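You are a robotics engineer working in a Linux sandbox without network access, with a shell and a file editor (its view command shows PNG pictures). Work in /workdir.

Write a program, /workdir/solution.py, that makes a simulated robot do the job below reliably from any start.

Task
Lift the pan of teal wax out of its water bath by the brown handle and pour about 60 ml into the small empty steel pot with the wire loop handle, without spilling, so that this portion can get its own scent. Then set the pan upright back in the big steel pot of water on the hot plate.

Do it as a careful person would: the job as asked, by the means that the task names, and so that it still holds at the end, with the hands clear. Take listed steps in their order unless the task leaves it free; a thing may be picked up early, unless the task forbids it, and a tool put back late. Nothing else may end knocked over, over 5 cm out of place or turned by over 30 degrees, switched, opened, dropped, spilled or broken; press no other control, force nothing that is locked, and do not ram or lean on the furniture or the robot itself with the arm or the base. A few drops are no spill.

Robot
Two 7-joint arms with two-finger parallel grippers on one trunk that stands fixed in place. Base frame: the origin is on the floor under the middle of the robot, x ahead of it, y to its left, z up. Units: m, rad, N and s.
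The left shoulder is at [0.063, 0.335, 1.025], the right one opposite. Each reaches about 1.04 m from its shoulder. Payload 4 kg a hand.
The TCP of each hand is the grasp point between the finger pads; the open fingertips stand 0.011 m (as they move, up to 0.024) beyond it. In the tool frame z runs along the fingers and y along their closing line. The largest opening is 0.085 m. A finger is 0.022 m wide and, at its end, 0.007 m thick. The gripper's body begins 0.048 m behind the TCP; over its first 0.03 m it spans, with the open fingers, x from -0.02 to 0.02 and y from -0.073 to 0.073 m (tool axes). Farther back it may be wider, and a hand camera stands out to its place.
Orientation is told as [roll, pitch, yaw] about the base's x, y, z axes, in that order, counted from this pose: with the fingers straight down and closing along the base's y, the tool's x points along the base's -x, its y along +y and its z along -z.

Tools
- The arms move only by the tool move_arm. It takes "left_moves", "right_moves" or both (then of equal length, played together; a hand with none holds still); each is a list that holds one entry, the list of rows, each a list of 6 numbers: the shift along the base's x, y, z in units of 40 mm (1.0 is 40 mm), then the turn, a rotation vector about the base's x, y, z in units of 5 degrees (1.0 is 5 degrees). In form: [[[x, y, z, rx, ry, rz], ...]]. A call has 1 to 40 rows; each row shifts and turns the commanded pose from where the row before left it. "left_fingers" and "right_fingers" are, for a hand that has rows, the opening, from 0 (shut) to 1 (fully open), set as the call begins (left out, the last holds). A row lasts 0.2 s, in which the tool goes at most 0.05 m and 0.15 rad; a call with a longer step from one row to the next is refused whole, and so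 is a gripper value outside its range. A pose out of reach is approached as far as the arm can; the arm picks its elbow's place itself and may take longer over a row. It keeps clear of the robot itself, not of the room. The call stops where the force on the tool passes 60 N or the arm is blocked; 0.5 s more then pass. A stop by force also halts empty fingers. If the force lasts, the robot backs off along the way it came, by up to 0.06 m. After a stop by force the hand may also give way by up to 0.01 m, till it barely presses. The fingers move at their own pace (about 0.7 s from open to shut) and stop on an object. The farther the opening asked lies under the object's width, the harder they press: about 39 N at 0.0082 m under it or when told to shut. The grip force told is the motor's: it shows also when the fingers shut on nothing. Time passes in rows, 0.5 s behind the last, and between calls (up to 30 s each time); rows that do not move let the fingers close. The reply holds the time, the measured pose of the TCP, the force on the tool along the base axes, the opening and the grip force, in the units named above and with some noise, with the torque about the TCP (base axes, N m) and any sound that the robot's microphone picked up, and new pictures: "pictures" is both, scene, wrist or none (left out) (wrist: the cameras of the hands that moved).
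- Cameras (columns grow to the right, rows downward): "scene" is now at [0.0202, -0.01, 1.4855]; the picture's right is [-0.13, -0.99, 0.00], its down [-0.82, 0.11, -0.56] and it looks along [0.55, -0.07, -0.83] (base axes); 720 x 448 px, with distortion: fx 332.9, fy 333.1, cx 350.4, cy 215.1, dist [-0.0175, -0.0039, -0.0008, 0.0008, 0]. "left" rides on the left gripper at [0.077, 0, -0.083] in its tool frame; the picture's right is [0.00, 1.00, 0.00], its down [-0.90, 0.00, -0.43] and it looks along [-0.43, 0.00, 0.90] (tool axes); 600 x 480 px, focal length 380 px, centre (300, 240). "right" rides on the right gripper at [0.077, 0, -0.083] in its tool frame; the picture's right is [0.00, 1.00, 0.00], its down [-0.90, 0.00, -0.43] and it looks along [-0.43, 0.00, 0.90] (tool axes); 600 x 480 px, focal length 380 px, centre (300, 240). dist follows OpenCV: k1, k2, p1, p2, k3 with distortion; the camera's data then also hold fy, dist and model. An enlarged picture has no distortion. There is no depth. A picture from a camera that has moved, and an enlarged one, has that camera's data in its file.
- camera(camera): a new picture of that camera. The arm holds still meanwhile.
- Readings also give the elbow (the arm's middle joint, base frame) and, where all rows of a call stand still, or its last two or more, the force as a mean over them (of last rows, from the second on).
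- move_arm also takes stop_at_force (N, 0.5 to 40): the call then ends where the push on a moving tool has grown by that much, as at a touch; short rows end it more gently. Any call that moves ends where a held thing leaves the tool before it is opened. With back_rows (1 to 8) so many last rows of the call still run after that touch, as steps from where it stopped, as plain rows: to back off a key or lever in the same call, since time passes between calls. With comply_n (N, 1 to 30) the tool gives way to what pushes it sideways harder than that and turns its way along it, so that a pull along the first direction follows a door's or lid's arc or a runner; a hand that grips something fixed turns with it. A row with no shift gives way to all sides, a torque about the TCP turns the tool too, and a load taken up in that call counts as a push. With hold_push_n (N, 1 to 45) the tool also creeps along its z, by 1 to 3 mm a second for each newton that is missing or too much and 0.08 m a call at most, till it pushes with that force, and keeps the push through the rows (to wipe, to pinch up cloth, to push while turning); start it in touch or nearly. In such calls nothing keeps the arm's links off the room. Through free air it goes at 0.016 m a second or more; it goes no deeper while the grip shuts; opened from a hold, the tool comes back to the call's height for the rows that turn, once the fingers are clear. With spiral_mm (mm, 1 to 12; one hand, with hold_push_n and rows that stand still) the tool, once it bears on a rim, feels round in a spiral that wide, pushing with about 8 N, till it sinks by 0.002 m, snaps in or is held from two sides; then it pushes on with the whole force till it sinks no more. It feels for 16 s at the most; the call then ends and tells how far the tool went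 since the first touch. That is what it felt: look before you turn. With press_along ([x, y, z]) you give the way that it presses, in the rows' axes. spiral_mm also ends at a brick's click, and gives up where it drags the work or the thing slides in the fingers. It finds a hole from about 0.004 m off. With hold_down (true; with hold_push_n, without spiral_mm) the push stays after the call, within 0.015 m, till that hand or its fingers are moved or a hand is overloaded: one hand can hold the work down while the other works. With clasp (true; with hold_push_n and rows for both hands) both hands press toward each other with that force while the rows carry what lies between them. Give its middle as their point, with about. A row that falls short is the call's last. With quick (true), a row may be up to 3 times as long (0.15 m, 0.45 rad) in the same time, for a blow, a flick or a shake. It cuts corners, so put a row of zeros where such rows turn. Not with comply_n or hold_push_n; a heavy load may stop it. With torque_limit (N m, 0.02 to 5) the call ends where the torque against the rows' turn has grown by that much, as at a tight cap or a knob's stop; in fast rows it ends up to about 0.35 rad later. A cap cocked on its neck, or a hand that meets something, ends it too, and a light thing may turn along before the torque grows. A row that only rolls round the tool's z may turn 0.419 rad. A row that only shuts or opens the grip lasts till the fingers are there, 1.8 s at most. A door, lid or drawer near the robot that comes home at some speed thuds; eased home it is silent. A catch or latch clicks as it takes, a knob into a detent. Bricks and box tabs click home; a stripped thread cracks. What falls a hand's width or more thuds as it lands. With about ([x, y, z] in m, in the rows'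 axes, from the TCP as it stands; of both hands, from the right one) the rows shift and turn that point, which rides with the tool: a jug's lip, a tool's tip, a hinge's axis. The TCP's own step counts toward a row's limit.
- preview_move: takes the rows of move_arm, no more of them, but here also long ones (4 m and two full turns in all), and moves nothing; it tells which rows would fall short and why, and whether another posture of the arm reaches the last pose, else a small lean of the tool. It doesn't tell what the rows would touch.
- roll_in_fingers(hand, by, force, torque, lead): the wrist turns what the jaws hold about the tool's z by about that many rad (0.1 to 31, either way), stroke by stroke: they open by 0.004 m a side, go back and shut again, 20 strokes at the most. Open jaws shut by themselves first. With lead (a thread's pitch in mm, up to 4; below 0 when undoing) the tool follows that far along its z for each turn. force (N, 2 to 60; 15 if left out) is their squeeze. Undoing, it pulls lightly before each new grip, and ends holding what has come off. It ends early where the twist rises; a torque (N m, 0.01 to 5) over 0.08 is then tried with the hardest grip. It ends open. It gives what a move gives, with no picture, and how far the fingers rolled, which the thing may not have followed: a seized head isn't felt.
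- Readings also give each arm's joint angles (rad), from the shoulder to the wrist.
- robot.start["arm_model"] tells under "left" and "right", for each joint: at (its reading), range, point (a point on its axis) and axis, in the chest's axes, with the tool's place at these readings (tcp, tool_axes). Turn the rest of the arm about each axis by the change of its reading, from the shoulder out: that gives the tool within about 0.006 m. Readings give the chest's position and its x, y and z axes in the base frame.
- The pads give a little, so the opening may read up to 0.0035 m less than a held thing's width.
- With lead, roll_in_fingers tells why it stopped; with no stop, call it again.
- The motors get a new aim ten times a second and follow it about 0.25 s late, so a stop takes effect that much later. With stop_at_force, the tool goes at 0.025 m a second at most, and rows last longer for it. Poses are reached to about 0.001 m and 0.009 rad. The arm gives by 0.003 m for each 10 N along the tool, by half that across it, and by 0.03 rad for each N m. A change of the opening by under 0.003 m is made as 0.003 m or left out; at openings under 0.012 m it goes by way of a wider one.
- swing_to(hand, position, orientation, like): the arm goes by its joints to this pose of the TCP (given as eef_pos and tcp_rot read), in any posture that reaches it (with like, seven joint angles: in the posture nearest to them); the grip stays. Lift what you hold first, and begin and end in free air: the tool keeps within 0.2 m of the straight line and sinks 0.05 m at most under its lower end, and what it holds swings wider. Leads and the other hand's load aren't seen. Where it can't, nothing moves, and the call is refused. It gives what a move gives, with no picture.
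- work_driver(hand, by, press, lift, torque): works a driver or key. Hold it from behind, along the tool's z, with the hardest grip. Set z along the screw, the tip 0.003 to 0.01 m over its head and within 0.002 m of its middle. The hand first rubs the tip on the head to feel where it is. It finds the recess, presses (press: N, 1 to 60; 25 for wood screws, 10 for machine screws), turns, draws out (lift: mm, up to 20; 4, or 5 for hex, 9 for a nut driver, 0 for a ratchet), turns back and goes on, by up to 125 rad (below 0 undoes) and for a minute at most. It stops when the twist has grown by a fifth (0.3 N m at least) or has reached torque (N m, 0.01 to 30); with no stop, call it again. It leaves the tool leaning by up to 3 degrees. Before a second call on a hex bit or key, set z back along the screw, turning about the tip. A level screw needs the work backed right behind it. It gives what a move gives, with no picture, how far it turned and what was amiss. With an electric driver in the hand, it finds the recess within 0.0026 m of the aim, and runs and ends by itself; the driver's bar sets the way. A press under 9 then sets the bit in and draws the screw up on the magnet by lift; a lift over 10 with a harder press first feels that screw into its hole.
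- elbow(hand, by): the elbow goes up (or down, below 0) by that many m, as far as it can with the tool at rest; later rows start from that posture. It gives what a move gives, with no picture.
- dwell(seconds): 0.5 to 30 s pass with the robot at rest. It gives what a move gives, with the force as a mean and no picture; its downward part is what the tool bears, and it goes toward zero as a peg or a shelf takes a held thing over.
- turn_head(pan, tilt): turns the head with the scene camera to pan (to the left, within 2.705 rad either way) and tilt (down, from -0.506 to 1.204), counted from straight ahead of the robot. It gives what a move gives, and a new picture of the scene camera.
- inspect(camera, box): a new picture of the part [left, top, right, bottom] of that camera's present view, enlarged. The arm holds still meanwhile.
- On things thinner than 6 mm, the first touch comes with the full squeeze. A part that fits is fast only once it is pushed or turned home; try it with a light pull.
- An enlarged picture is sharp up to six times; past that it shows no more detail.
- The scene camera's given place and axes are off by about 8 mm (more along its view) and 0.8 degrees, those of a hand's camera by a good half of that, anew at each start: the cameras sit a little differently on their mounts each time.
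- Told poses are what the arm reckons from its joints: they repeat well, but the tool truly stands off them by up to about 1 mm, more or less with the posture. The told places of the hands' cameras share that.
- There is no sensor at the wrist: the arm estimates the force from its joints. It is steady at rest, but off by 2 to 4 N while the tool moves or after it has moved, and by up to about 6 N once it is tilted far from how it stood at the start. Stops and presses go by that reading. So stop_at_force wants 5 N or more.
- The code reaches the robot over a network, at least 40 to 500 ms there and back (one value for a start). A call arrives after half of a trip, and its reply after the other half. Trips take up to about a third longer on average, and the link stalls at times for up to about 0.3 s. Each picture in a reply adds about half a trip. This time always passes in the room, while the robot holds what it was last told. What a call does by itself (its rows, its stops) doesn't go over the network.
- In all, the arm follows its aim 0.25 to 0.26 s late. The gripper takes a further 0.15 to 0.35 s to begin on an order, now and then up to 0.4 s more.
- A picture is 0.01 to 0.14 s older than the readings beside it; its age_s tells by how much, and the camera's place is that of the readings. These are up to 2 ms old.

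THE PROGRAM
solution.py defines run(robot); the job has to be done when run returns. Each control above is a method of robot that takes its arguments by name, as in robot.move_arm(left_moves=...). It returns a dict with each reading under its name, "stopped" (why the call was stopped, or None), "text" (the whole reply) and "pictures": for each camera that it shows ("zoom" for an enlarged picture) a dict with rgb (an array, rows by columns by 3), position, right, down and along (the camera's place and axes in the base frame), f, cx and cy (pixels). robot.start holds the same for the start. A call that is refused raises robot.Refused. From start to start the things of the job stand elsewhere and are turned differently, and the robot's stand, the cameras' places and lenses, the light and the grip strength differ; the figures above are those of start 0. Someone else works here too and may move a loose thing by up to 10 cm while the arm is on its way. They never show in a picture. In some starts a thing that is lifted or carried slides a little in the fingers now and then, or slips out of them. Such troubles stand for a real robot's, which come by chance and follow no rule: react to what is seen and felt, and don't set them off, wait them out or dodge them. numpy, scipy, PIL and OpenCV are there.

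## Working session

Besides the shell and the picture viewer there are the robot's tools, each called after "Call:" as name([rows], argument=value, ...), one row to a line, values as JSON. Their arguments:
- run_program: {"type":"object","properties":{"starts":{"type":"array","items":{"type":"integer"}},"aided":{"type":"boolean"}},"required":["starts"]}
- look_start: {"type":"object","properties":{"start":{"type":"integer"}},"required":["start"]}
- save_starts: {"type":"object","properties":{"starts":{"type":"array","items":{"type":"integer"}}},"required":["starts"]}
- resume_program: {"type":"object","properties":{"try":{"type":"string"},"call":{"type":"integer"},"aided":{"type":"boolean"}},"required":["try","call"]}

Start 0 reads:
t: 0.0
left_eef_pos: [0.3271, 0.1848, 1.2282]
left_tcp_rot: [-0.002, 0.0, -0.002]
left_force: [0.0, 0.0, 0.0]
left_moment: [0.0, 0.0, 0.0]
left_width: 0.0851
left_grip_force: 0.0
left_joint angles: [0.555, 0.005, 0.065, 1.267, -0.002, 1.868, 2.649]
left_elbow: [0.065, 0.3329, 1.4459]
right_eef_pos: [0.3609, -0.1061, 1.1857]
right_tcp_rot: [0.0, 0.0, -0.002]
right_force: [0.0, 0.0, 0.0]
right_moment: [0.0, 0.0, 0.0]
right_width: 0.0851
right_grip_force: 0.1
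right_joint angles: [0.618, 0.157, -0.024, 1.239, 0.003, 1.745, 2.501]
right_elbow: [0.1172, -0.296, 1.44]
chest position: [0.0002, -0.0001, 1.0247]
chest axes: [[1.0, -0.0002, 0.0], [0.0002, 1.0, 0.0], [0.0, 0.0, 1.0]]
head pan, tilt: [-0.131, 0.977]
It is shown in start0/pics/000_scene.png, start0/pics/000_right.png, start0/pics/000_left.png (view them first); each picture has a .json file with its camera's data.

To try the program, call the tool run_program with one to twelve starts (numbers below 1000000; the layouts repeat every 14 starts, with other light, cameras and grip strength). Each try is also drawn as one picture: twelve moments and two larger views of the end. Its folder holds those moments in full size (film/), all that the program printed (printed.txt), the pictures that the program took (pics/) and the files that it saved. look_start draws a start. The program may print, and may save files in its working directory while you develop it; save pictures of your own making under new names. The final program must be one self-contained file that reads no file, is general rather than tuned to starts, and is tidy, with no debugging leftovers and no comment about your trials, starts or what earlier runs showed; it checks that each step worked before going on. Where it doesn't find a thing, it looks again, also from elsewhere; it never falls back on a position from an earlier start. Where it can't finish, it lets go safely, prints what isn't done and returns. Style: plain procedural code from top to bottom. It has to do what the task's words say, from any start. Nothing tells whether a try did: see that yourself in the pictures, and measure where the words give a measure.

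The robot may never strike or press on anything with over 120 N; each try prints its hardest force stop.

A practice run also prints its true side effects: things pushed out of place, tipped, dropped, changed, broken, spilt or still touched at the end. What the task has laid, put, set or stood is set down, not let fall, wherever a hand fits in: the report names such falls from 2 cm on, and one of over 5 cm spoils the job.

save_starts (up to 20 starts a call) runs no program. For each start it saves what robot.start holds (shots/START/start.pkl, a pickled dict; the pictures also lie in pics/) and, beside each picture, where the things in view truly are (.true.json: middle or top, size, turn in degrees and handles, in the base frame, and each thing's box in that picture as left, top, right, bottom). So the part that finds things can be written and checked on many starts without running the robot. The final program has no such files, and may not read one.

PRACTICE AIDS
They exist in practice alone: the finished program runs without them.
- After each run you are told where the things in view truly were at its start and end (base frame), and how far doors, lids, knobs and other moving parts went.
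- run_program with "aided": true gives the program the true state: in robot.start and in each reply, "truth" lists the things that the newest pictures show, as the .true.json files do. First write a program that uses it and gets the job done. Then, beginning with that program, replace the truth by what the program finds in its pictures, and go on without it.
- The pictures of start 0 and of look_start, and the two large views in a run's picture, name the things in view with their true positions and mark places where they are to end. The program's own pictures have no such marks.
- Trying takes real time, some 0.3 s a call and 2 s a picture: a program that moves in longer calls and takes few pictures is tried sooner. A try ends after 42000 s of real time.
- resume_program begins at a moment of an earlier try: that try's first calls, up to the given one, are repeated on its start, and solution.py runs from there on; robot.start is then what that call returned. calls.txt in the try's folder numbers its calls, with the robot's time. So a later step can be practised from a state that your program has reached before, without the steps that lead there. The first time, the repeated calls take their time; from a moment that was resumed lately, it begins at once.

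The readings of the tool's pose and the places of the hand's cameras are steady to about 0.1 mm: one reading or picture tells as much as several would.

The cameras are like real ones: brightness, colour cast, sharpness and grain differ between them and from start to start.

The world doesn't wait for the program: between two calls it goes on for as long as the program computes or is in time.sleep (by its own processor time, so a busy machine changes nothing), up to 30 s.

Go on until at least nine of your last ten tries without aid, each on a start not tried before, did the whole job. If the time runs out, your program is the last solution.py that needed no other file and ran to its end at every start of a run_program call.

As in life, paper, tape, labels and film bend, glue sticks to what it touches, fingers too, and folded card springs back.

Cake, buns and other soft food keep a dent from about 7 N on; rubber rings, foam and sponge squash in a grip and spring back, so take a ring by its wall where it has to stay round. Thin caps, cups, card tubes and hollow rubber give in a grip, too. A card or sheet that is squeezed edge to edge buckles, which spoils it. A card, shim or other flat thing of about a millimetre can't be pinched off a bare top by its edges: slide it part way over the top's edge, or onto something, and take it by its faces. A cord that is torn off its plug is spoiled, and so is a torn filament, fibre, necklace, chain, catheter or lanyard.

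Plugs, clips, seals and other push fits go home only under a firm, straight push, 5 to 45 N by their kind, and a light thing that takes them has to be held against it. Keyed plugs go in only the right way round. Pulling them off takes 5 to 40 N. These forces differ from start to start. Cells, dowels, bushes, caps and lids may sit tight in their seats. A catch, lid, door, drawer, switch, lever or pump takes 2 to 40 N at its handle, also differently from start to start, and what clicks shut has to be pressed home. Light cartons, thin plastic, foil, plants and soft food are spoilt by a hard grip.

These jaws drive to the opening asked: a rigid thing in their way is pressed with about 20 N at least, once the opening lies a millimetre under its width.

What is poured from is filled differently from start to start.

```bash
cd /workdir; ls -laR . | head -50; cat start0/pics/*.json; nproc; free -g; python3 -V
```

```text
.:
total 16
drwxr-xr-x  4 agent agent 4096 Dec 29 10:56 .
drwxr-xr-x 22 root  root  4096 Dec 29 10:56 ..
drwxr-xr-x  2 agent agent 4096 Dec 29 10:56 pics
drwxr-xr-x  3 agent agent 4096 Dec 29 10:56 start0

./pics:
total 8
drwxr-xr-x 2 agent agent 4096 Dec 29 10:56 .
drwxr-xr-x 4 agent agent 4096 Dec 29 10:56 ..

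./start0:
total 12
drwxr-xr-x 3 agent agent 4096 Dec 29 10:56 .
drwxr-xr-x 4 agent agent 4096 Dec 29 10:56 ..
drwxr-xr-x 2 agent agent 4096 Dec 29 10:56 pics

./start0/pics:
total 1372
drwxr-xr-x 2 agent agent   4096 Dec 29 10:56 .
drwxr-xr-x 3 agent agent   4096 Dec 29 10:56 ..
-rw-r--r-- 1 agent agent    195 Jan  1  1970 000_left.json
-rw-r--r-- 1 agent agent 435150 Jan  1  1970 000_left.png
-rw-r--r-- 1 agent agent    193 Jan  1  1970 000_right.json
-rw-r--r-- 1 agent agent 433645 Jan  1  1970 000_right.png
-rw-r--r-- 1 agent agent    276 Jan  1  1970 000_scene.json
-rw-r--r-- 1 agent agent 508333 Jan  1  1970 000_scene.png
{"position": [0.2514, 0.185, 1.3111], "right": [0.0011, 1.0, -0.0006], "down": [0.9022, -0.0007, 0.4313], "along": [0.4313, -0.001, -0.9022], "f": 379.8, "cx": 300.0, "cy": 240.0, "age_s": 0.034}{"position": [0.2837, -0.1049, 1.2682], "right": [0.0013, 1.0, 0.0001], "down": [0.9028, -0.0012, 0.43], "along": [0.43, -0.0005, -0.9028], "f": 379.8, "cx": 300.0, "cy": 240.0, "age_s": 0.035}{"position": [0.0202, -0.01, 1.4855], "right": [-0.1299, -0.9915, 0.0], "down": [-0.822, 0.1077, -0.5592], "along": [0.5545, -0.0726, -0.829], "f": 332.9, "cx": 350.4, "cy": 215.1, "fy": 333.1, "dist": [-0.0175, -0.0039, -0.0008, 0.0008, 0], "model": "radial", "age_s": 0.041}2
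               total        used        free      shared  buff/cache   available
Mem:               3           0           3           0           0           3
Swap:              0           0           0
Python 3.13.15
```

View /workdir/start0/pics/000_scene.png

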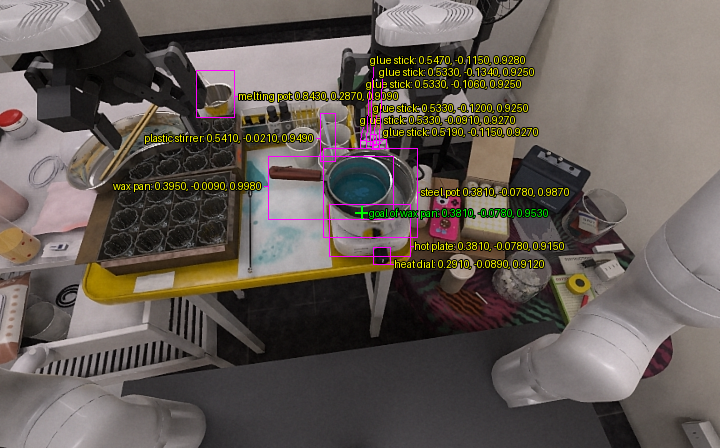

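View /workdir/start0/pics/000_right.png

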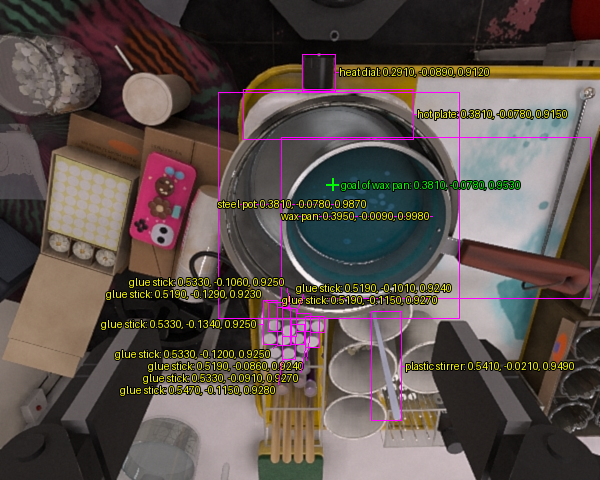

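View /workdir/start0/pics/000_left.png

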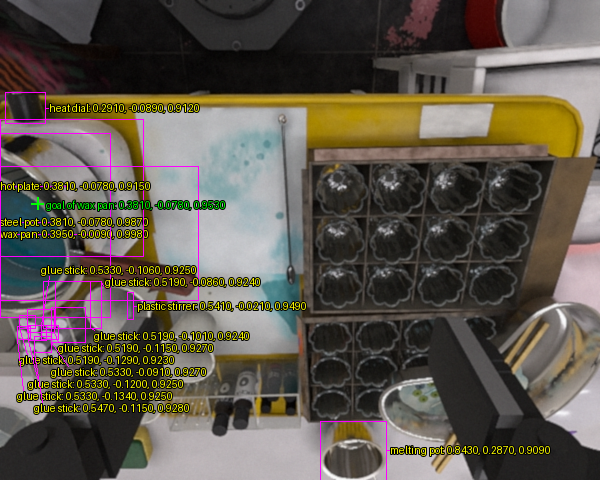

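Call:
save_starts(starts=[0,1,2,3,4,5,6,7,8,9,10,11,12,13])

```text
shots/0: start.pkl, pics/000_scene.true.json, pics/000_right.true.json, pics/000_left.true.json
shots/1: start.pkl, pics/000_scene.true.json, pics/000_right.true.json, pics/000_left.true.json
shots/2: start.pkl, pics/000_scene.true.json, pics/000_right.true.json, pics/000_left.true.json
shots/3: start.pkl, pics/000_scene.true.json, pics/000_right.true.json, pics/000_left.true.json
shots/4: start.pkl, pics/000_scene.true.json, pics/000_right.true.json, pics/000_left.true.json
shots/5: start.pkl, pics/000_scene.true.json, pics/000_right.true.json, pics/000_left.true.json
shots/6: start.pkl, pics/000_scene.true.json, pics/000_right.true.json, pics/000_left.true.json
shots/7: start.pkl, pics/000_scene.true.json, pics/000_right.true.json, pics/000_left.true.json
shots/8: start.pkl, pics/000_scene.true.json, pics/000_right.true.json, pics/000_left.true.json
shots/9: start.pkl, pics/000_scene.true.json, pics/000_right.true.json, pics/000_left.true.json
shots/10: start.pkl, pics/000_scene.true.json, pics/000_right.true.json, pics/000_left.true.json
shots/11: start.pkl, pics/000_scene.true.json, pics/000_right.true.json, pics/000_left.true.json
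shots/12: start.pkl, pics/000_scene.true.json, pics/000_right.true.json, pics/000_left.true.json
shots/13: start.pkl, pics/000_scene.true.json, pics/000_right.true.json, pics/000_left.true.json
```

```bash
cd /workdir; ls -R shots/0; cat shots/0/pics/000_scene.true.json; echo; python3 -c "
import pickle
s=pickle.load(open('shots/0/start.pkl','rb'))
for k,v in s.items():
    if k=='pictures':
        for c,p in v.items(): print(c,{a:(b if a!='rgb' else b.shape) for a,b in p.items()})
    else: print(k,':',v)
"
```

```text
shots/0:
pics
start.pkl

shots/0/pics:
000_left.json
000_left.png
000_left.true.json
000_right.json
000_right.png
000_right.true.json
000_scene.json
000_scene.png
000_scene.true.json
{"time_s": 0.0, "things": [{"name": "wax pan", "centre": [0.395, -0.009, 0.998], "size": [0.217, 0.11, 0.088], "yaw": 76.0, "tilt": 0, "foot_top_z": [0.954, 1.042], "handles": [[0.411, 0.054, 1.036]], "box": [268, 156, 393, 219]}, {"name": "melting pot", "centre": [0.843, 0.287, 0.909], "size": [0.18, 0.09, 0.057], "yaw": 30.0, "tilt": 0, "foot_top_z": [0.88, 0.937], "handles": [[0.892, 0.315, 0.934]], "box": [196, 70, 234, 117]}, {"name": "water bath", "top": [0.381, -0.078, 0.953], "size": [0.124, 0.124], "yaw": -90.0}, {"name": "steel pot", "centre": [0.381, -0.078, 0.987], "size": [0.165, 0.162, 0.075], "yaw": -90.0, "tilt": 0, "foot_top_z": [0.95, 1.025], "box": [323, 148, 417, 237]}, {"name": "hot plate", "centre": [0.381, -0.078, 0.915], "size": [0.152, 0.152, 0.07], "yaw": -90.0, "tilt": 0, "foot_top_z": [0.88, 0.95], "box": [329, 204, 410, 256]}, {"name": "heat dial", "centre": [0.291, -0.089, 0.912], "moves": "turns", "axis": [1.0, 0.0, 0.0], "pivot": [0.304, -0.089, 0.912], "now": 0.0, "shut_open": [0.0, 210.0], "box": [373, 247, 390, 264]}, {"name": "glue stick",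 "centre": [0.519, -0.115, 0.927], "size": [0.013, 0.013, 0.089], "yaw": -23.0, "tilt": 0, "foot_top_z": [0.883, 0.972], "box": [372, 144, 379, 149]}, {"name": "glue stick", "centre": [0.519, -0.101, 0.924], "size": [0.013, 0.013, 0.082], "yaw": -3.0, "tilt": 0, "foot_top_z": [0.883, 0.965]}, {"name": "glue stick", "centre": [0.519, -0.086, 0.924], "size": [0.013, 0.013, 0.082], "yaw": -57.0, "tilt": 0, "foot_top_z": [0.883, 0.965]}, {"name": "glue stick", "centre": [0.519, -0.129, 0.923], "size": [0.013, 0.013, 0.08], "yaw": -42.0, "tilt": 0, "foot_top_z": [0.883, 0.963]}, {"name": "plastic stirrer", "centre": [0.541, -0.021, 0.949], "size": [0.163, 0.007, 0.002], "yaw": 13.0, "tilt": 51, "foot_top_z": [0.885, 1.014], "box": [320, 113, 335, 161]}, {"name": "glue stick", "centre": [0.533, -0.091, 0.927], "size": [0.013, 0.013, 0.088], "yaw": -56.0, "tilt": 0, "foot_top_z": [0.883, 0.971], "box": [360, 140, 366, 148]}, {"name": "glue stick", "centre": [0.533, -0.12, 0.925], "size": [0.013, 0.013, 0.085], "yaw": -9.0, "tilt": 0, "foot_top_z": [0.883, 0.968], "box": [373, 140, 379, 149]}, {"name": "glue stick", "centre": [0.533, -0.106, 0.925], "size": [0.013, 0.013, 0.083], "yaw": -51.0, "tilt": 0, "foot_top_z": [0.883, 0.966], "box": [366, 141, 372, 148]}, {"name": "glue stick", "centre": [0.533, -0.134, 0.925], "size": [0.013, 0.013, 0.084], "yaw": -17.0, "tilt": 0, "foot_top_z": [0.883, 0.967], "box": [379, 139, 386, 148]}, {"name": "glue stick", "centre": [0.547, -0.115, 0.928], "size": [0.013, 0.013, 0.089], "yaw": -83.0, "tilt": 0, "foot_top_z": [0.883, 0.972], "box": [370, 134, 376, 145]}]}
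stopped : None
text : t: 0.0
left_eef_pos: [0.3271, 0.1848, 1.2282]
left_tcp_rot: [-0.002, 0.0, -0.002]
left_force: [0.0, 0.0, 0.0]
left_moment: [0.0, 0.0, 0.0]
left_width: 0.0851
left_grip_force: 0.0
left_joint angles: [0.555, 0.005, 0.065, 1.267, -0.002, 1.868, 2.649]
left_elbow: [0.065, 0.3329, 1.4459]
right_eef_pos: [0.3609, -0.1061, 1.1857]
right_tcp_rot: [0.0, 0.0, -0.002]
right_force: [0.0, 0.0, 0.0]
right_moment: [0.0, 0.0, 0.0]
right_width: 0.0851
right_grip_force: 0.1
right_joint angles: [0.618, 0.157, -0.024, 1.239, 0.003, 1.745, 2.501]
right_elbow: [0.1172, -0.296, 1.44]
chest position: [0.0002, -0.0001, 1.0247]
chest axes: [[1.0, -0.0002, 0.0], [0.0002, 1.0, 0.0], [0.0, 0.0, 1.0]]
head pan, tilt: [-0.131, 0.977]
t : 0.0
left_eef_pos : [0.3271, 0.1848, 1.2282]
left_tcp_rot : [-0.002, 0.0, -0.002]
left_force : [0.0, 0.0, 0.0]
left_moment : [0.0, 0.0, 0.0]
left_width : 0.0851
left_grip_force : 0.0
left_joint angles : [0.555, 0.005, 0.065, 1.267, -0.002, 1.868, 2.649]
left_elbow : [0.065, 0.3329, 1.4459]
right_eef_pos : [0.3609, -0.1061, 1.1857]
right_tcp_rot : [0.0, 0.0, -0.002]
right_force : [0.0, 0.0, 0.0]
right_moment : [0.0, 0.0, 0.0]
right_width : 0.0851
right_grip_force : 0.1
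right_joint angles : [0.618, 0.157, -0.024, 1.239, 0.003, 1.745, 2.501]
right_elbow : [0.1172, -0.296, 1.44]
chest position : [0.0002, -0.0001, 1.0247]
chest axes : [[1.0, -0.0002, 0.0], [0.0002, 1.0, 0.0], [0.0, 0.0, 1.0]]
head pan, tilt : [-0.131, 0.977]
scene {'position': array([ 0.0202, -0.01  ,  1.4855]), 'right': array([-0.1299, -0.9915,  0.    ]), 'down': array([-0.822 ,  0.1077, -0.5592]), 'along': array([ 0.5545, -0.0726, -0.829 ]), 'f': 332.9, 'cx': 350.4, 'cy': 215.1, 'fy': 333.1, 'dist': array([-0.0175, -0.0039, -0.0008,  0.0008,  0.    ]), 'model': 'radial', 'age_s': 0.041, 'rgb': (448, 720, 3)}
right {'position': array([ 0.2837, -0.1049,  1.2682]), 'right': array([1.3e-03, 1.0e+00, 1.0e-04]), 'down': array([ 0.9028, -0.0012,  0.43  ]), 'along': array([ 4.300e-01, -5.000e-04, -9.028e-01]), 'f': 379.8, 'cx': 300.0, 'cy': 240.0, 'age_s': 0.035, 'rgb': (480, 600, 3)}
left {'position': array([0.2514, 0.185 , 1.3111]), 'right': array([ 1.1e-03,  1.0e+00, -6.0e-04]), 'down': array([ 9.022e-01, -7.000e-04,  4.313e-01]), 'along': array([ 0.4313, -0.001 , -0.9022]), 'f': 379.8, 'cx': 300.0, 'cy': 240.0, 'age_s': 0.034, 'rgb': (480, 600, 3)}
arm_model : {'left': {'at': [0.55571, 0.00576, 0.0637, 1.26763, -0.00122, 1.86698, 2.64993], 'range': [[-3.05433, 3.05433], [-2.19911, 2.19911], [-3.05433, 3.05433], [0.03491, 2.53073], [-3.05433, 3.05433], [-2.04204, 2.04204], [-3.05433, 3.05433]], 'point': [[0.06, 0.33, -0.1284], [0.0628, 0.3346, 0.0], [0.0672, 0.3393, 0.2104], [0.0653, 0.3331, 0.4208], [0.2379, 0.2333, 0.4818], [0.3271, 0.1853, 0.5128], [0.3271, 0.1849, 0.3454]], 'axis': [[0.0, 0.0, -1.0], [0.5275, 0.8496, 0.0], [0.005, -0.0031, 1.0], [0.4723, 0.8814, 0.0004], [0.8427, -0.4517, 0.293], [0.4726, 0.8813, -0.0008], [0.0007, -0.0013, -1.0]], 'slides': [False, False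, False, False, False, False, False], 'tcp': [0.3272, 0.1848, 0.2033], 'tool_axes': [[-1.0, 0.0007, -0.0007], [0.0007, 1.0, -0.0013], [0.0007, -0.0013, -1.0]]}, 'right': {'at': [0.61732, 0.15743, -0.02409, 1.23883, 0.00401, 1.7462, 2.50036], 'range': [[-3.05433, 3.05433], [-2.19911, 2.19911], [-3.05433, 3.05433], [0.03491, 2.53073], [-3.05433, 3.05433], [-2.04204, 2.04204], [-3.05433, 3.05433]], 'point': [[0.06, -0.33, -0.1284], [0.0631, -0.3344, 0.0], [0.0937, -0.3205, 0.2078], [0.1168, -0.2963, 0.4156], [0.2775, -0.1685, 0.4518], [0.3611, -0.106, 0.4702], [0.3609, -0.106, 0.3028]], 'axis': [[0.0, 0.0, 1.0], [-0.5789, 0.8154, 0.0], [-0.1279, -0.0908, -0.9876], [-0.5982, 0.8014, 0.0038], [-0.7896, -0.5885, -0.1738], [-0.5976, 0.8018, -0.0001], [0.0005, 0.0005, 1.0]], 'slides': [False, False, False, False, False, False, False], 'tcp': [0.3608, -0.106, 0.1607], 'tool_axes': [[-1.0, 0.0007, 0.0005], [0.0007, 1.0, -0.0005], [-0.0005, -0.0005, -1.0]]}}
```

```bash
cd /workdir; python3 -c "
import pickle,json,glob
for i in range(14):
    s=pickle.load(open(f'shots/{i}/start.pkl','rb'))
    T={}
    for f in glob.glob(f'shots/{i}/pics/*.true.json'):
        for t in json.load(open(f))['things']:
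            T[t['name']]=t
    print('==',i,s['left_eef_pos'],s['right_eef_pos'],s['head pan, tilt'] if 'head pan, tilt' in s else [k for k in s if 'head' in k], s['pictures']['scene']['position'], s['chest position'] if 'chest position' in s else '')
    for n,t in T.items():
        if n in('glue stick',): continue
        print('  ',{k:v for k,v in t.items() if k not in('box','moves','shut_open')})
"
python3 -c "
from PIL import Image
ims=[Image.open(f'/workdir/shots/{i}/pics/000_scene.png') for i in range(14)]
for k in range(3):
    W=Image.new('RGB',(1440,448*3))
    for j,im in enumerate(ims[k*6:k*6+6]):
        W.paste(im,((j%2)*720,(j//2)*448))
    W.save(f'/workdir/pics/sheet{k}.png')
"
```

```text
== 0 [0.3271, 0.1848, 1.2282] [0.3609, -0.1061, 1.1857] [-0.131, 0.977] [ 0.0202 -0.01    1.4855] [0.0002, -0.0001, 1.0247]
   {'name': 'wax pan', 'centre': [0.395, -0.009, 0.998], 'size': [0.217, 0.11, 0.088], 'yaw': 76.0, 'tilt': 0, 'foot_top_z': [0.954, 1.042], 'handles': [[0.411, 0.054, 1.036]]}
   {'name': 'melting pot', 'centre': [0.843, 0.287, 0.909], 'size': [0.18, 0.09, 0.057], 'yaw': 30.0, 'tilt': 0, 'foot_top_z': [0.88, 0.937], 'handles': [[0.892, 0.315, 0.934]]}
   {'name': 'water bath', 'top': [0.381, -0.078, 0.953], 'size': [0.124, 0.124], 'yaw': -90.0}
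   {'name': 'steel pot', 'centre': [0.381, -0.078, 0.987], 'size': [0.165, 0.162, 0.075], 'yaw': -90.0, 'tilt': 0, 'foot_top_z': [0.95, 1.025]}
   {'name': 'hot plate', 'centre': [0.381, -0.078, 0.915], 'size': [0.152, 0.152, 0.07], 'yaw': -90.0, 'tilt': 0, 'foot_top_z': [0.88, 0.95]}
   {'name': 'heat dial', 'centre': [0.291, -0.089, 0.912], 'axis': [1.0, 0.0, 0.0], 'pivot': [0.304, -0.089, 0.912], 'now': 0.0}
   {'name': 'plastic stirrer', 'centre': [0.541, -0.021, 0.949], 'size': [0.163, 0.007, 0.002], 'yaw': 13.0, 'tilt': 51, 'foot_top_z': [0.885, 1.014]}
== 1 [0.4019, 0.2231, 1.1433] [0.3437, -0.1524, 1.2077] [0.368, 0.901] [0.0205 0.0295 1.4917] [0.0001, -0.0, 1.0249]
   {'name': 'wax pan', 'centre': [0.345, 0.041, 0.998], 'size': [0.217, 0.11, 0.088], 'yaw': 76.0, 'tilt': 0, 'foot_top_z': [0.954, 1.042], 'handles': [[0.361, 0.104, 1.036]]}
   {'name': 'melting pot', 'centre': [0.919, 0.019, 0.909], 'size': [0.18, 0.09, 0.057], 'yaw': -87.0, 'tilt': 0, 'foot_top_z': [0.88, 0.937], 'handles': [[0.922, -0.037, 0.934]]}
   {'name': 'flower glass', 'centre': [0.506, 0.33, 0.913], 'size': [0.052, 0.049, 0.06], 'yaw': -89.0, 'tilt': 0, 'foot_top_z': [0.883, 0.943]}
   {'name': 'steel pot', 'centre': [0.331, -0.028, 0.987], 'size': [0.165, 0.162, 0.075], 'yaw': -90.0, 'tilt': 0, 'foot_top_z': [0.95, 1.025]}
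   {'name': 'stirring spoon', 'centre': [0.36, 0.22, 0.887], 'size': [0.217, 0.013, 0.012], 'yaw': 2.0, 'tilt': 0, 'foot_top_z': [0.88, 0.893]}
   {'name': 'paper towel', 'centre': [0.491, 0.144, 0.88], 'corners': [[0.593, 0.056, 0.88], [0.588, 0.237, 0.88], [0.39, 0.232, 0.88], [0.395, 0.051, 0.88]], 'top_z': 0.881, 'own_corners': [[0.39, 0.232, 0.88], [0.395, 0.051, 0.88], [0.593, 0.056, 0.88], [0.588, 0.237, 0.88]], 'lies_open': 1.0}
   {'name': 'front glass carton', 'centre': [0.372, 0.382, 0.912], 'size': [0.288, 0.192, 0.064], 'yaw': -89.0, 'tilt': 0, 'foot_top_z': [0.88, 0.944]}
   {'name': 'plastic stirrer', 'centre': [0.491, 0.029, 0.949], 'size': [0.163, 0.007, 0.002], 'yaw': 13.0, 'tilt': 51, 'foot_top_z': [0.885, 1.014]}
== 2 [0.3426, 0.1557, 1.174] [0.3546, -0.1268, 1.1652] [0.431, 0.892] [0.019  0.0345 1.4924] [0.0002, 0.0, 1.0249]
   {'name': 'wax pan', 'centre': [0.395, 0.041, 0.998], 'size': [0.217, 0.11, 0.088], 'yaw': 76.0, 'tilt': 0, 'foot_top_z': [0.954, 1.042], 'handles': [[0.411, 0.104, 1.036]]}
   {'name': 'melting pot', 'centre': [0.913, 0.264, 0.909], 'size': [0.18, 0.09, 0.057], 'yaw': 98.0, 'tilt': 0, 'foot_top_z': [0.88, 0.937], 'handles': [[0.905, 0.32, 0.934]]}
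   {'name': 'water bath', 'top': [0.381, -0.028, 0.953], 'size': [0.124, 0.124], 'yaw': -90.0}
   {'name': 'steel pot', 'centre': [0.381, -0.028, 0.987], 'size': [0.165, 0.162, 0.075], 'yaw': -90.0, 'tilt': 0, 'foot_top_z': [0.95, 1.025]}
   {'name': 'hot plate', 'centre': [0.381, -0.028, 0.915], 'size': [0.152, 0.152, 0.07], 'yaw': -90.0, 'tilt': 0, 'foot_top_z': [0.88, 0.95]}
   {'name': 'heat dial', 'centre': [0.291, -0.039, 0.912], 'axis': [1.0, 0.0, 0.0], 'pivot': [0.304, -0.039, 0.912], 'now': 0.0}
   {'name': 'flower glass', 'centre': [0.429, 0.279, 0.913], 'size': [0.052, 0.049, 0.06], 'yaw': -52.0, 'tilt': 0, 'foot_top_z': [0.883, 0.943]}
   {'name': 'paper towel', 'centre': [0.399, 0.148, 0.881], 'corners': [[0.502, 0.055, 0.881], [0.503, 0.24, 0.881], [0.296, 0.242, 0.88], [0.295, 0.057, 0.88]], 'top_z': 0.882, 'own_corners': [[0.296, 0.242, 0.88], [0.295, 0.057, 0.88], [0.502, 0.055, 0.881], [0.503, 0.24, 0.881]], 'lies_open': 1.0}
   {'name': 'stirring spoon', 'centre': [0.41, 0.22, 0.887], 'size': [0.217, 0.013, 0.012], 'yaw': 2.0, 'tilt': 0, 'foot_top_z': [0.88, 0.893]}
== 3 [0.321, 0.1954, 1.2252] [0.4328, -0.1566, 1.1437] [0.44, 0.911] [0.0176 0.0345 1.4907] [0.0001, -0.0002, 1.0247]
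   {'name': 'wax pan', 'centre': [0.345, 0.041, 0.998], 'size': [0.217, 0.11, 0.088], 'yaw': 76.0, 'tilt': 0, 'foot_top_z': [0.954, 1.042], 'handles': [[0.361, 0.104, 1.036]]}
   {'name': 'melting pot', 'centre': [0.893, 0.147, 0.909], 'size': [0.18, 0.09, 0.057], 'yaw': -81.0, 'tilt': 0, 'foot_top_z': [0.88, 0.937], 'handles': [[0.901, 0.092, 0.934]]}
   {'name': 'glitter tube cap', 'centre': [0.564, -0.073, 0.951], 'size': [0.014, 0.014, 0.012], 'yaw': -90.0, 'tilt': 0, 'foot_top_z': [0.945, 0.957]}
   {'name': 'steel pot', 'centre': [0.331, -0.028, 0.987], 'size': [0.165, 0.162, 0.075], 'yaw': -90.0, 'tilt': 0, 'foot_top_z': [0.95, 1.025]}
== 4 [0.4364, 0.1458, 1.1434] [0.3519, -0.1326, 1.2019] [-0.229, 0.801] [ 0.0296 -0.0199  1.5001] [0.0001, -0.0001, 1.0248]
   {'name': 'wax pan', 'centre': [0.395, -0.009, 0.998], 'size': [0.217, 0.11, 0.088], 'yaw': 76.0, 'tilt': 0, 'foot_top_z': [0.954, 1.042], 'handles': [[0.411, 0.054, 1.036]]}
   {'name': 'melting pot', 'centre': [0.947, 0.156, 0.909], 'size': [0.18, 0.09, 0.057], 'yaw': 6.0, 'tilt': 0, 'foot_top_z': [0.88, 0.937], 'handles': [[1.002, 0.162, 0.934]]}
   {'name': 'steel pot', 'centre': [0.381, -0.078, 0.987], 'size': [0.165, 0.162, 0.075], 'yaw': -90.0, 'tilt': 0, 'foot_top_z': [0.95, 1.025]}
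   {'name': 'flower glass', 'centre': [0.556, 0.28, 0.913], 'size': [0.052, 0.049, 0.06], 'yaw': -89.0, 'tilt': 0, 'foot_top_z': [0.883, 0.943]}
   {'name': 'stirring spoon', 'centre': [0.41, 0.17, 0.887], 'size': [0.217, 0.013, 0.012], 'yaw': 2.0, 'tilt': 0, 'foot_top_z': [0.88, 0.893]}
   {'name': 'paper towel', 'centre': [0.541, 0.094, 0.88], 'corners': [[0.643, 0.006, 0.88], [0.638, 0.187, 0.88], [0.44, 0.182, 0.88], [0.445, 0.001, 0.88]], 'top_z': 0.881, 'own_corners': [[0.44, 0.182, 0.88], [0.445, 0.001, 0.88], [0.643, 0.006, 0.88], [0.638, 0.187, 0.88]], 'lies_open': 1.0}
   {'name': 'plastic stirrer', 'centre': [0.541, -0.021, 0.949], 'size': [0.163, 0.007, 0.002], 'yaw': 13.0, 'tilt': 51, 'foot_top_z': [0.885, 1.014]}
   {'name': 'hot plate', 'centre': [0.381, -0.078, 0.915], 'size': [0.152, 0.152, 0.07], 'yaw': -90.0, 'tilt': 0, 'foot_top_z': [0.88, 0.95]}
== 5 [0.3455, 0.1488, 1.1932] [0.3404, -0.1605, 1.1814] [0.058, 0.738] [0.035  0.0053 1.5057] [0.0001, 0.0001, 1.0248]
   {'name': 'wax pan', 'centre': [0.445, -0.059, 0.998], 'size': [0.217, 0.11, 0.088], 'yaw': 76.0, 'tilt': 0, 'foot_top_z': [0.954, 1.042], 'handles': [[0.461, 0.004, 1.036]]}
   {'name': 'melting pot', 'centre': [0.885, 0.246, 0.909], 'size': [0.18, 0.09, 0.057], 'yaw': -65.0, 'tilt': 0, 'foot_top_z': [0.88, 0.937], 'handles': [[0.908, 0.195, 0.934]]}
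   {'name': 'steel pot', 'centre': [0.431, -0.128, 0.987], 'size': [0.165, 0.162, 0.075], 'yaw': -90.0, 'tilt': 0, 'foot_top_z': [0.95, 1.025]}
   {'name': 'heat dial', 'centre': [0.341, -0.139, 0.912], 'axis': [1.0, 0.0, 0.0], 'pivot': [0.354, -0.139, 0.912], 'now': 0.0}
   {'name': 'hot plate', 'centre': [0.431, -0.128, 0.915], 'size': [0.152, 0.152, 0.07], 'yaw': -90.0, 'tilt': 0, 'foot_top_z': [0.88, 0.95]}
   {'name': 'flower glass', 'centre': [0.536, 0.18, 0.913], 'size': [0.052, 0.049, 0.06], 'yaw': -87.0, 'tilt': 0, 'foot_top_z': [0.883, 0.943]}
   {'name': 'stirring spoon', 'centre': [0.46, 0.12, 0.887], 'size': [0.217, 0.013, 0.012], 'yaw': 2.0, 'tilt': 0, 'foot_top_z': [0.88, 0.893]}
   {'name': 'front glass carton', 'centre': [0.472, 0.282, 0.912], 'size': [0.288, 0.192, 0.064], 'yaw': -89.0, 'tilt': 0, 'foot_top_z': [0.88, 0.944]}
   {'name': 'paper towel', 'centre': [0.449, 0.048, 0.881], 'corners': [[0.552, -0.045, 0.881], [0.553, 0.14, 0.881], [0.346, 0.142, 0.88], [0.345, -0.044, 0.88]], 'top_z': 0.882, 'own_corners': [[0.346, 0.142, 0.88], [0.345, -0.044, 0.88], [0.552, -0.045, 0.881], [0.553, 0.14, 0.881]], 'lies_open': 1.0}
== 6 [0.3586, 0.1116, 1.1856] [0.3955, -0.2354, 1.1672] [-0.215, 0.826] [ 0.0285 -0.0184  1.4979] [0.0, 0.0, 1.0246]
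   {'name': 'wax pan', 'centre': [0.395, -0.058, 0.998], 'size': [0.217, 0.11, 0.088], 'yaw': 76.0, 'tilt': 0, 'foot_top_z': [0.954, 1.042], 'handles': [[0.411, 0.004, 1.036]]}
   {'name': 'melting pot', 'centre': [0.888, 0.083, 0.909], 'size': [0.18, 0.09, 0.057], 'yaw': -131.0, 'tilt': 0, 'foot_top_z': [0.88, 0.937], 'handles': [[0.852, 0.04, 0.934]]}
   {'name': 'steel pot', 'centre': [0.381, -0.128, 0.987], 'size': [0.165, 0.162, 0.075], 'yaw': -90.0, 'tilt': 0, 'foot_top_z': [0.95, 1.025]}
   {'name': 'hot plate', 'centre': [0.381, -0.128, 0.915], 'size': [0.152, 0.152, 0.07], 'yaw': -90.0, 'tilt': 0, 'foot_top_z': [0.88, 0.95]}
   {'name': 'flower glass', 'centre': [0.372, 0.178, 0.913], 'size': [0.052, 0.049, 0.06], 'yaw': -88.0, 'tilt': 0, 'foot_top_z': [0.883, 0.943]}
   {'name': 'heat dial', 'centre': [0.291, -0.139, 0.912], 'axis': [1.0, 0.0, 0.0], 'pivot': [0.304, -0.139, 0.912], 'now': 0.0}
== 7 [0.4359, 0.1449, 1.1436] [0.3995, -0.2274, 1.1689] [0.3, 0.925] [0.0209 0.0237 1.4896] [-0.0, 0.0001, 1.0248]
   {'name': 'wax pan', 'centre': [0.345, -0.009, 0.998], 'size': [0.217, 0.11, 0.088], 'yaw': 76.0, 'tilt': 0, 'foot_top_z': [0.954, 1.042], 'handles': [[0.361, 0.054, 1.036]]}
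   {'name': 'melting pot', 'centre': [0.771, 0.028, 0.909], 'size': [0.18, 0.09, 0.057], 'yaw': 123.0, 'tilt': 0, 'foot_top_z': [0.88, 0.937], 'handles': [[0.741, 0.075, 0.934]]}
   {'name': 'flower glass', 'centre': [0.435, 0.288, 0.913], 'size': [0.052, 0.049, 0.06], 'yaw': -78.0, 'tilt': 0, 'foot_top_z': [0.883, 0.943]}
   {'name': 'steel pot', 'centre': [0.331, -0.078, 0.987], 'size': [0.165, 0.162, 0.075], 'yaw': -90.0, 'tilt': 0, 'foot_top_z': [0.95, 1.025]}
   {'name': 'plastic stirrer', 'centre': [0.491, -0.021, 0.949], 'size': [0.163, 0.007, 0.002], 'yaw': 13.0, 'tilt': 51, 'foot_top_z': [0.885, 1.014]}
   {'name': 'fragrance bottle cap', 'centre': [0.626, 0.107, 0.964], 'size': [0.021, 0.021, 0.017], 'yaw': -80.0, 'tilt': 0, 'foot_top_z': [0.955, 0.972]}
   {'name': 'paper towel', 'centre': [0.491, 0.094, 0.88], 'corners': [[0.593, 0.006, 0.88], [0.588, 0.187, 0.88], [0.39, 0.182, 0.88], [0.395, 0.001, 0.88]], 'top_z': 0.881, 'own_corners': [[0.39, 0.182, 0.88], [0.395, 0.001, 0.88], [0.593, 0.006, 0.88], [0.588, 0.187, 0.88]], 'lies_open': 1.0}
   {'name': 'glitter tube cap', 'centre': [0.536, -0.131, 0.951], 'size': [0.014, 0.014, 0.012], 'yaw': -90.0, 'tilt': 0, 'foot_top_z': [0.945, 0.957]}
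   {'name': 'dye bottle cap', 'centre': [0.613, 0.169, 0.932], 'size': [0.016, 0.016, 0.017], 'yaw': -89.0, 'tilt': 0, 'foot_top_z': [0.923, 0.94]}
== 8 [0.4348, 0.1501, 1.1428] [0.3003, -0.2267, 1.2253] [-0.417, 0.983] [ 0.014  -0.0309  1.4851] [0.0001, -0.0, 1.0247]
   {'name': 'wax pan', 'centre': [0.345, -0.059, 0.998], 'size': [0.217, 0.11, 0.088], 'yaw': 76.0, 'tilt': 0, 'foot_top_z': [0.954, 1.042], 'handles': [[0.361, 0.004, 1.036]]}
   {'name': 'melting pot', 'centre': [0.902, -0.079, 0.909], 'size': [0.18, 0.09, 0.057], 'yaw': -84.0, 'tilt': 0, 'foot_top_z': [0.88, 0.937], 'handles': [[0.908, -0.135, 0.934]]}
   {'name': 'water bath', 'top': [0.331, -0.128, 0.953], 'size': [0.124, 0.124], 'yaw': -90.0}
   {'name': 'flower glass', 'centre': [0.434, 0.296, 0.913], 'size': [0.052, 0.049, 0.06], 'yaw': -87.0, 'tilt': 0, 'foot_top_z': [0.883, 0.943]}
   {'name': 'steel pot', 'centre': [0.331, -0.128, 0.987], 'size': [0.165, 0.162, 0.075], 'yaw': -90.0, 'tilt': 0, 'foot_top_z': [0.95, 1.025]}
   {'name': 'used wick tab', 'centre': [0.574, 0.287, 0.958], 'size': [0.012, 0.012, 0.004], 'yaw': -90.0, 'tilt': 0, 'foot_top_z': [0.955, 0.96]}
   {'name': 'front glass carton', 'centre': [0.372, 0.282, 0.912], 'size': [0.288, 0.192, 0.064], 'yaw': -89.0, 'tilt': 0, 'foot_top_z': [0.88, 0.944]}
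== 9 [0.3906, 0.2424, 1.1433] [0.3653, -0.0902, 1.1428] [-0.012, 0.923] [ 2.4500e-02 -1.1000e-03  1.4897e+00] [0.0002, -0.0, 1.0248]
   {'name': 'wax pan', 'centre': [0.345, -0.009, 0.998], 'size': [0.217, 0.11, 0.088], 'yaw': 76.0, 'tilt': 0, 'foot_top_z': [0.954, 1.042], 'handles': [[0.361, 0.054, 1.036]]}
   {'name': 'melting pot', 'centre': [0.798, 0.301, 0.909], 'size': [0.18, 0.09, 0.057], 'yaw': 38.0, 'tilt': 0, 'foot_top_z': [0.88, 0.937], 'handles': [[0.842, 0.335, 0.934]]}
   {'name': 'water bath', 'top': [0.331, -0.078, 0.953], 'size': [0.124, 0.124], 'yaw': -90.0}
   {'name': 'steel pot', 'centre': [0.331, -0.078, 0.987], 'size': [0.165, 0.162, 0.075], 'yaw': -90.0, 'tilt': 0, 'foot_top_z': [0.95, 1.025]}
   {'name': 'hot plate', 'centre': [0.331, -0.078, 0.915], 'size': [0.152, 0.152, 0.07], 'yaw': -90.0, 'tilt': 0, 'foot_top_z': [0.88, 0.95]}
   {'name': 'flower glass', 'centre': [0.322, 0.228, 0.913], 'size': [0.052, 0.049, 0.06], 'yaw': -88.0, 'tilt': 0, 'foot_top_z': [0.883, 0.943]}
   {'name': 'plastic stirrer', 'centre': [0.491, -0.021, 0.949], 'size': [0.163, 0.007, 0.002], 'yaw': 13.0, 'tilt': 51, 'foot_top_z': [0.885, 1.014]}
== 10 [0.4016, 0.2241, 1.143] [0.371, -0.0628, 1.1429] [-0.147, 0.78] [ 0.0321 -0.013   1.5019] [0.0, 0.0001, 1.0248]
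   {'name': 'wax pan', 'centre': [0.395, 0.041, 0.998], 'size': [0.217, 0.11, 0.088], 'yaw': 76.0, 'tilt': 0, 'foot_top_z': [0.954, 1.042], 'handles': [[0.411, 0.104, 1.036]]}
   {'name': 'melting pot', 'centre': [0.802, 0.215, 0.909], 'size': [0.18, 0.09, 0.057], 'yaw': -91.0, 'tilt': 0, 'foot_top_z': [0.88, 0.937], 'handles': [[0.801, 0.159, 0.934]]}
   {'name': 'water bath', 'top': [0.381, -0.028, 0.953], 'size': [0.124, 0.124], 'yaw': -90.0}
   {'name': 'steel pot', 'centre': [0.381, -0.028, 0.987], 'size': [0.165, 0.162, 0.075], 'yaw': -90.0, 'tilt': 0, 'foot_top_z': [0.95, 1.025]}
   {'name': 'hot plate', 'centre': [0.381, -0.028, 0.915], 'size': [0.152, 0.152, 0.07], 'yaw': -90.0, 'tilt': 0, 'foot_top_z': [0.88, 0.95]}
   {'name': 'flower glass', 'centre': [0.371, 0.337, 0.913], 'size': [0.052, 0.049, 0.06], 'yaw': -73.0, 'tilt': 0, 'foot_top_z': [0.883, 0.943]}
   {'name': 'heat dial', 'centre': [0.291, -0.039, 0.912], 'axis': [1.0, 0.0, 0.0], 'pivot': [0.304, -0.039, 0.912], 'now': 0.0}
   {'name': 'stirring spoon', 'centre': [0.41, 0.22, 0.887], 'size': [0.217, 0.013, 0.012], 'yaw': 2.0, 'tilt': 0, 'foot_top_z': [0.88, 0.893]}
== 11 [0.3252, 0.1897, 1.2242] [0.364, -0.0947, 1.1429] [-0.105, 0.796] [ 0.0317 -0.0092  1.5005] [-0.0001, 0.0, 1.025]
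   {'name': 'wax pan', 'centre': [0.345, -0.009, 0.998], 'size': [0.217, 0.11, 0.088], 'yaw': 76.0, 'tilt': 0, 'foot_top_z': [0.954, 1.042], 'handles': [[0.361, 0.054, 1.036]]}
   {'name': 'melting pot', 'centre': [0.837, 0.167, 0.909], 'size': [0.18, 0.09, 0.057], 'yaw': -78.0, 'tilt': 0, 'foot_top_z': [0.88, 0.937], 'handles': [[0.848, 0.112, 0.934]]}
   {'name': 'water bath', 'top': [0.331, -0.078, 0.953], 'size': [0.124, 0.124], 'yaw': -90.0}
   {'name': 'steel pot', 'centre': [0.331, -0.078, 0.987], 'size': [0.165, 0.162, 0.075], 'yaw': -90.0, 'tilt': 0, 'foot_top_z': [0.95, 1.025]}
   {'name': 'hot plate', 'centre': [0.331, -0.078, 0.915], 'size': [0.152, 0.152, 0.07], 'yaw': -90.0, 'tilt': 0, 'foot_top_z': [0.88, 0.95]}
   {'name': 'plastic stirrer', 'centre': [0.491, -0.021, 0.949], 'size': [0.163, 0.007, 0.002], 'yaw': 13.0, 'tilt': 51, 'foot_top_z': [0.885, 1.014]}
   {'name': 'glitter tube cap', 'centre': [0.534, -0.099, 0.951], 'size': [0.014, 0.014, 0.012], 'yaw': -90.0, 'tilt': 0, 'foot_top_z': [0.945, 0.957]}
== 12 [0.3653, 0.28, 1.2134] [0.36, -0.1092, 1.1433] [0.421, 0.885] [0.0198 0.0338 1.4928] [-0.0, 0.0, 1.0248]
   {'name': 'wax pan', 'centre': [0.445, 0.042, 0.998], 'size': [0.217, 0.11, 0.088], 'yaw': 76.0, 'tilt': 0, 'foot_top_z': [0.954, 1.042], 'handles': [[0.461, 0.104, 1.036]]}
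   {'name': 'melting pot', 'centre': [0.942, 0.323, 0.909], 'size': [0.18, 0.09, 0.057], 'yaw': -12.0, 'tilt': 0, 'foot_top_z': [0.88, 0.937], 'handles': [[0.997, 0.312, 0.934]]}
   {'name': 'steel pot', 'centre': [0.431, -0.028, 0.987], 'size': [0.165, 0.162, 0.075], 'yaw': -90.0, 'tilt': 0, 'foot_top_z': [0.95, 1.025]}
   {'name': 'heat dial', 'centre': [0.341, -0.039, 0.912], 'axis': [1.0, 0.0, 0.0], 'pivot': [0.354, -0.039, 0.912], 'now': 0.0}
   {'name': 'hot plate', 'centre': [0.431, -0.028, 0.915], 'size': [0.152, 0.152, 0.07], 'yaw': -90.0, 'tilt': 0, 'foot_top_z': [0.88, 0.95]}
   {'name': 'flower glass', 'centre': [0.421, 0.337, 0.913], 'size': [0.052, 0.049, 0.06], 'yaw': -73.0, 'tilt': 0, 'foot_top_z': [0.883, 0.943]}
== 13 [0.4141, 0.199, 1.1431] [0.3321, -0.1767, 1.1919] [-0.126, 0.899] [ 0.0254 -0.0103  1.4917] [0.0, 0.0, 1.0249]
   {'name': 'wax pan', 'centre': [0.345, -0.059, 0.998], 'size': [0.217, 0.11, 0.088], 'yaw': 76.0, 'tilt': 0, 'foot_top_z': [0.954, 1.042], 'handles': [[0.361, 0.004, 1.036]]}
   {'name': 'melting pot', 'centre': [0.779, 0.148, 0.909], 'size': [0.18, 0.09, 0.057], 'yaw': 178.0, 'tilt': 0, 'foot_top_z': [0.88, 0.937], 'handles': [[0.723, 0.15, 0.934]]}
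   {'name': 'water bath', 'top': [0.331, -0.128, 0.953], 'size': [0.124, 0.124], 'yaw': -90.0}
   {'name': 'steel pot', 'centre': [0.331, -0.128, 0.987], 'size': [0.165, 0.162, 0.075], 'yaw': -90.0, 'tilt': 0, 'foot_top_z': [0.95, 1.025]}
   {'name': 'flower glass', 'centre': [0.377, 0.295, 0.913], 'size': [0.052, 0.049, 0.06], 'yaw': -79.0, 'tilt': 0, 'foot_top_z': [0.883, 0.943]}
   {'name': 'front glass carton', 'centre': [0.372, 0.282, 0.912], 'size': [0.288, 0.192, 0.064], 'yaw': -89.0, 'tilt': 0, 'foot_top_z': [0.88, 0.944]}
   {'name': 'used wick tab', 'centre': [0.574, 0.287, 0.958], 'size': [0.012, 0.012, 0.004], 'yaw': -90.0, 'tilt': 0, 'foot_top_z': [0.955, 0.96]}
```

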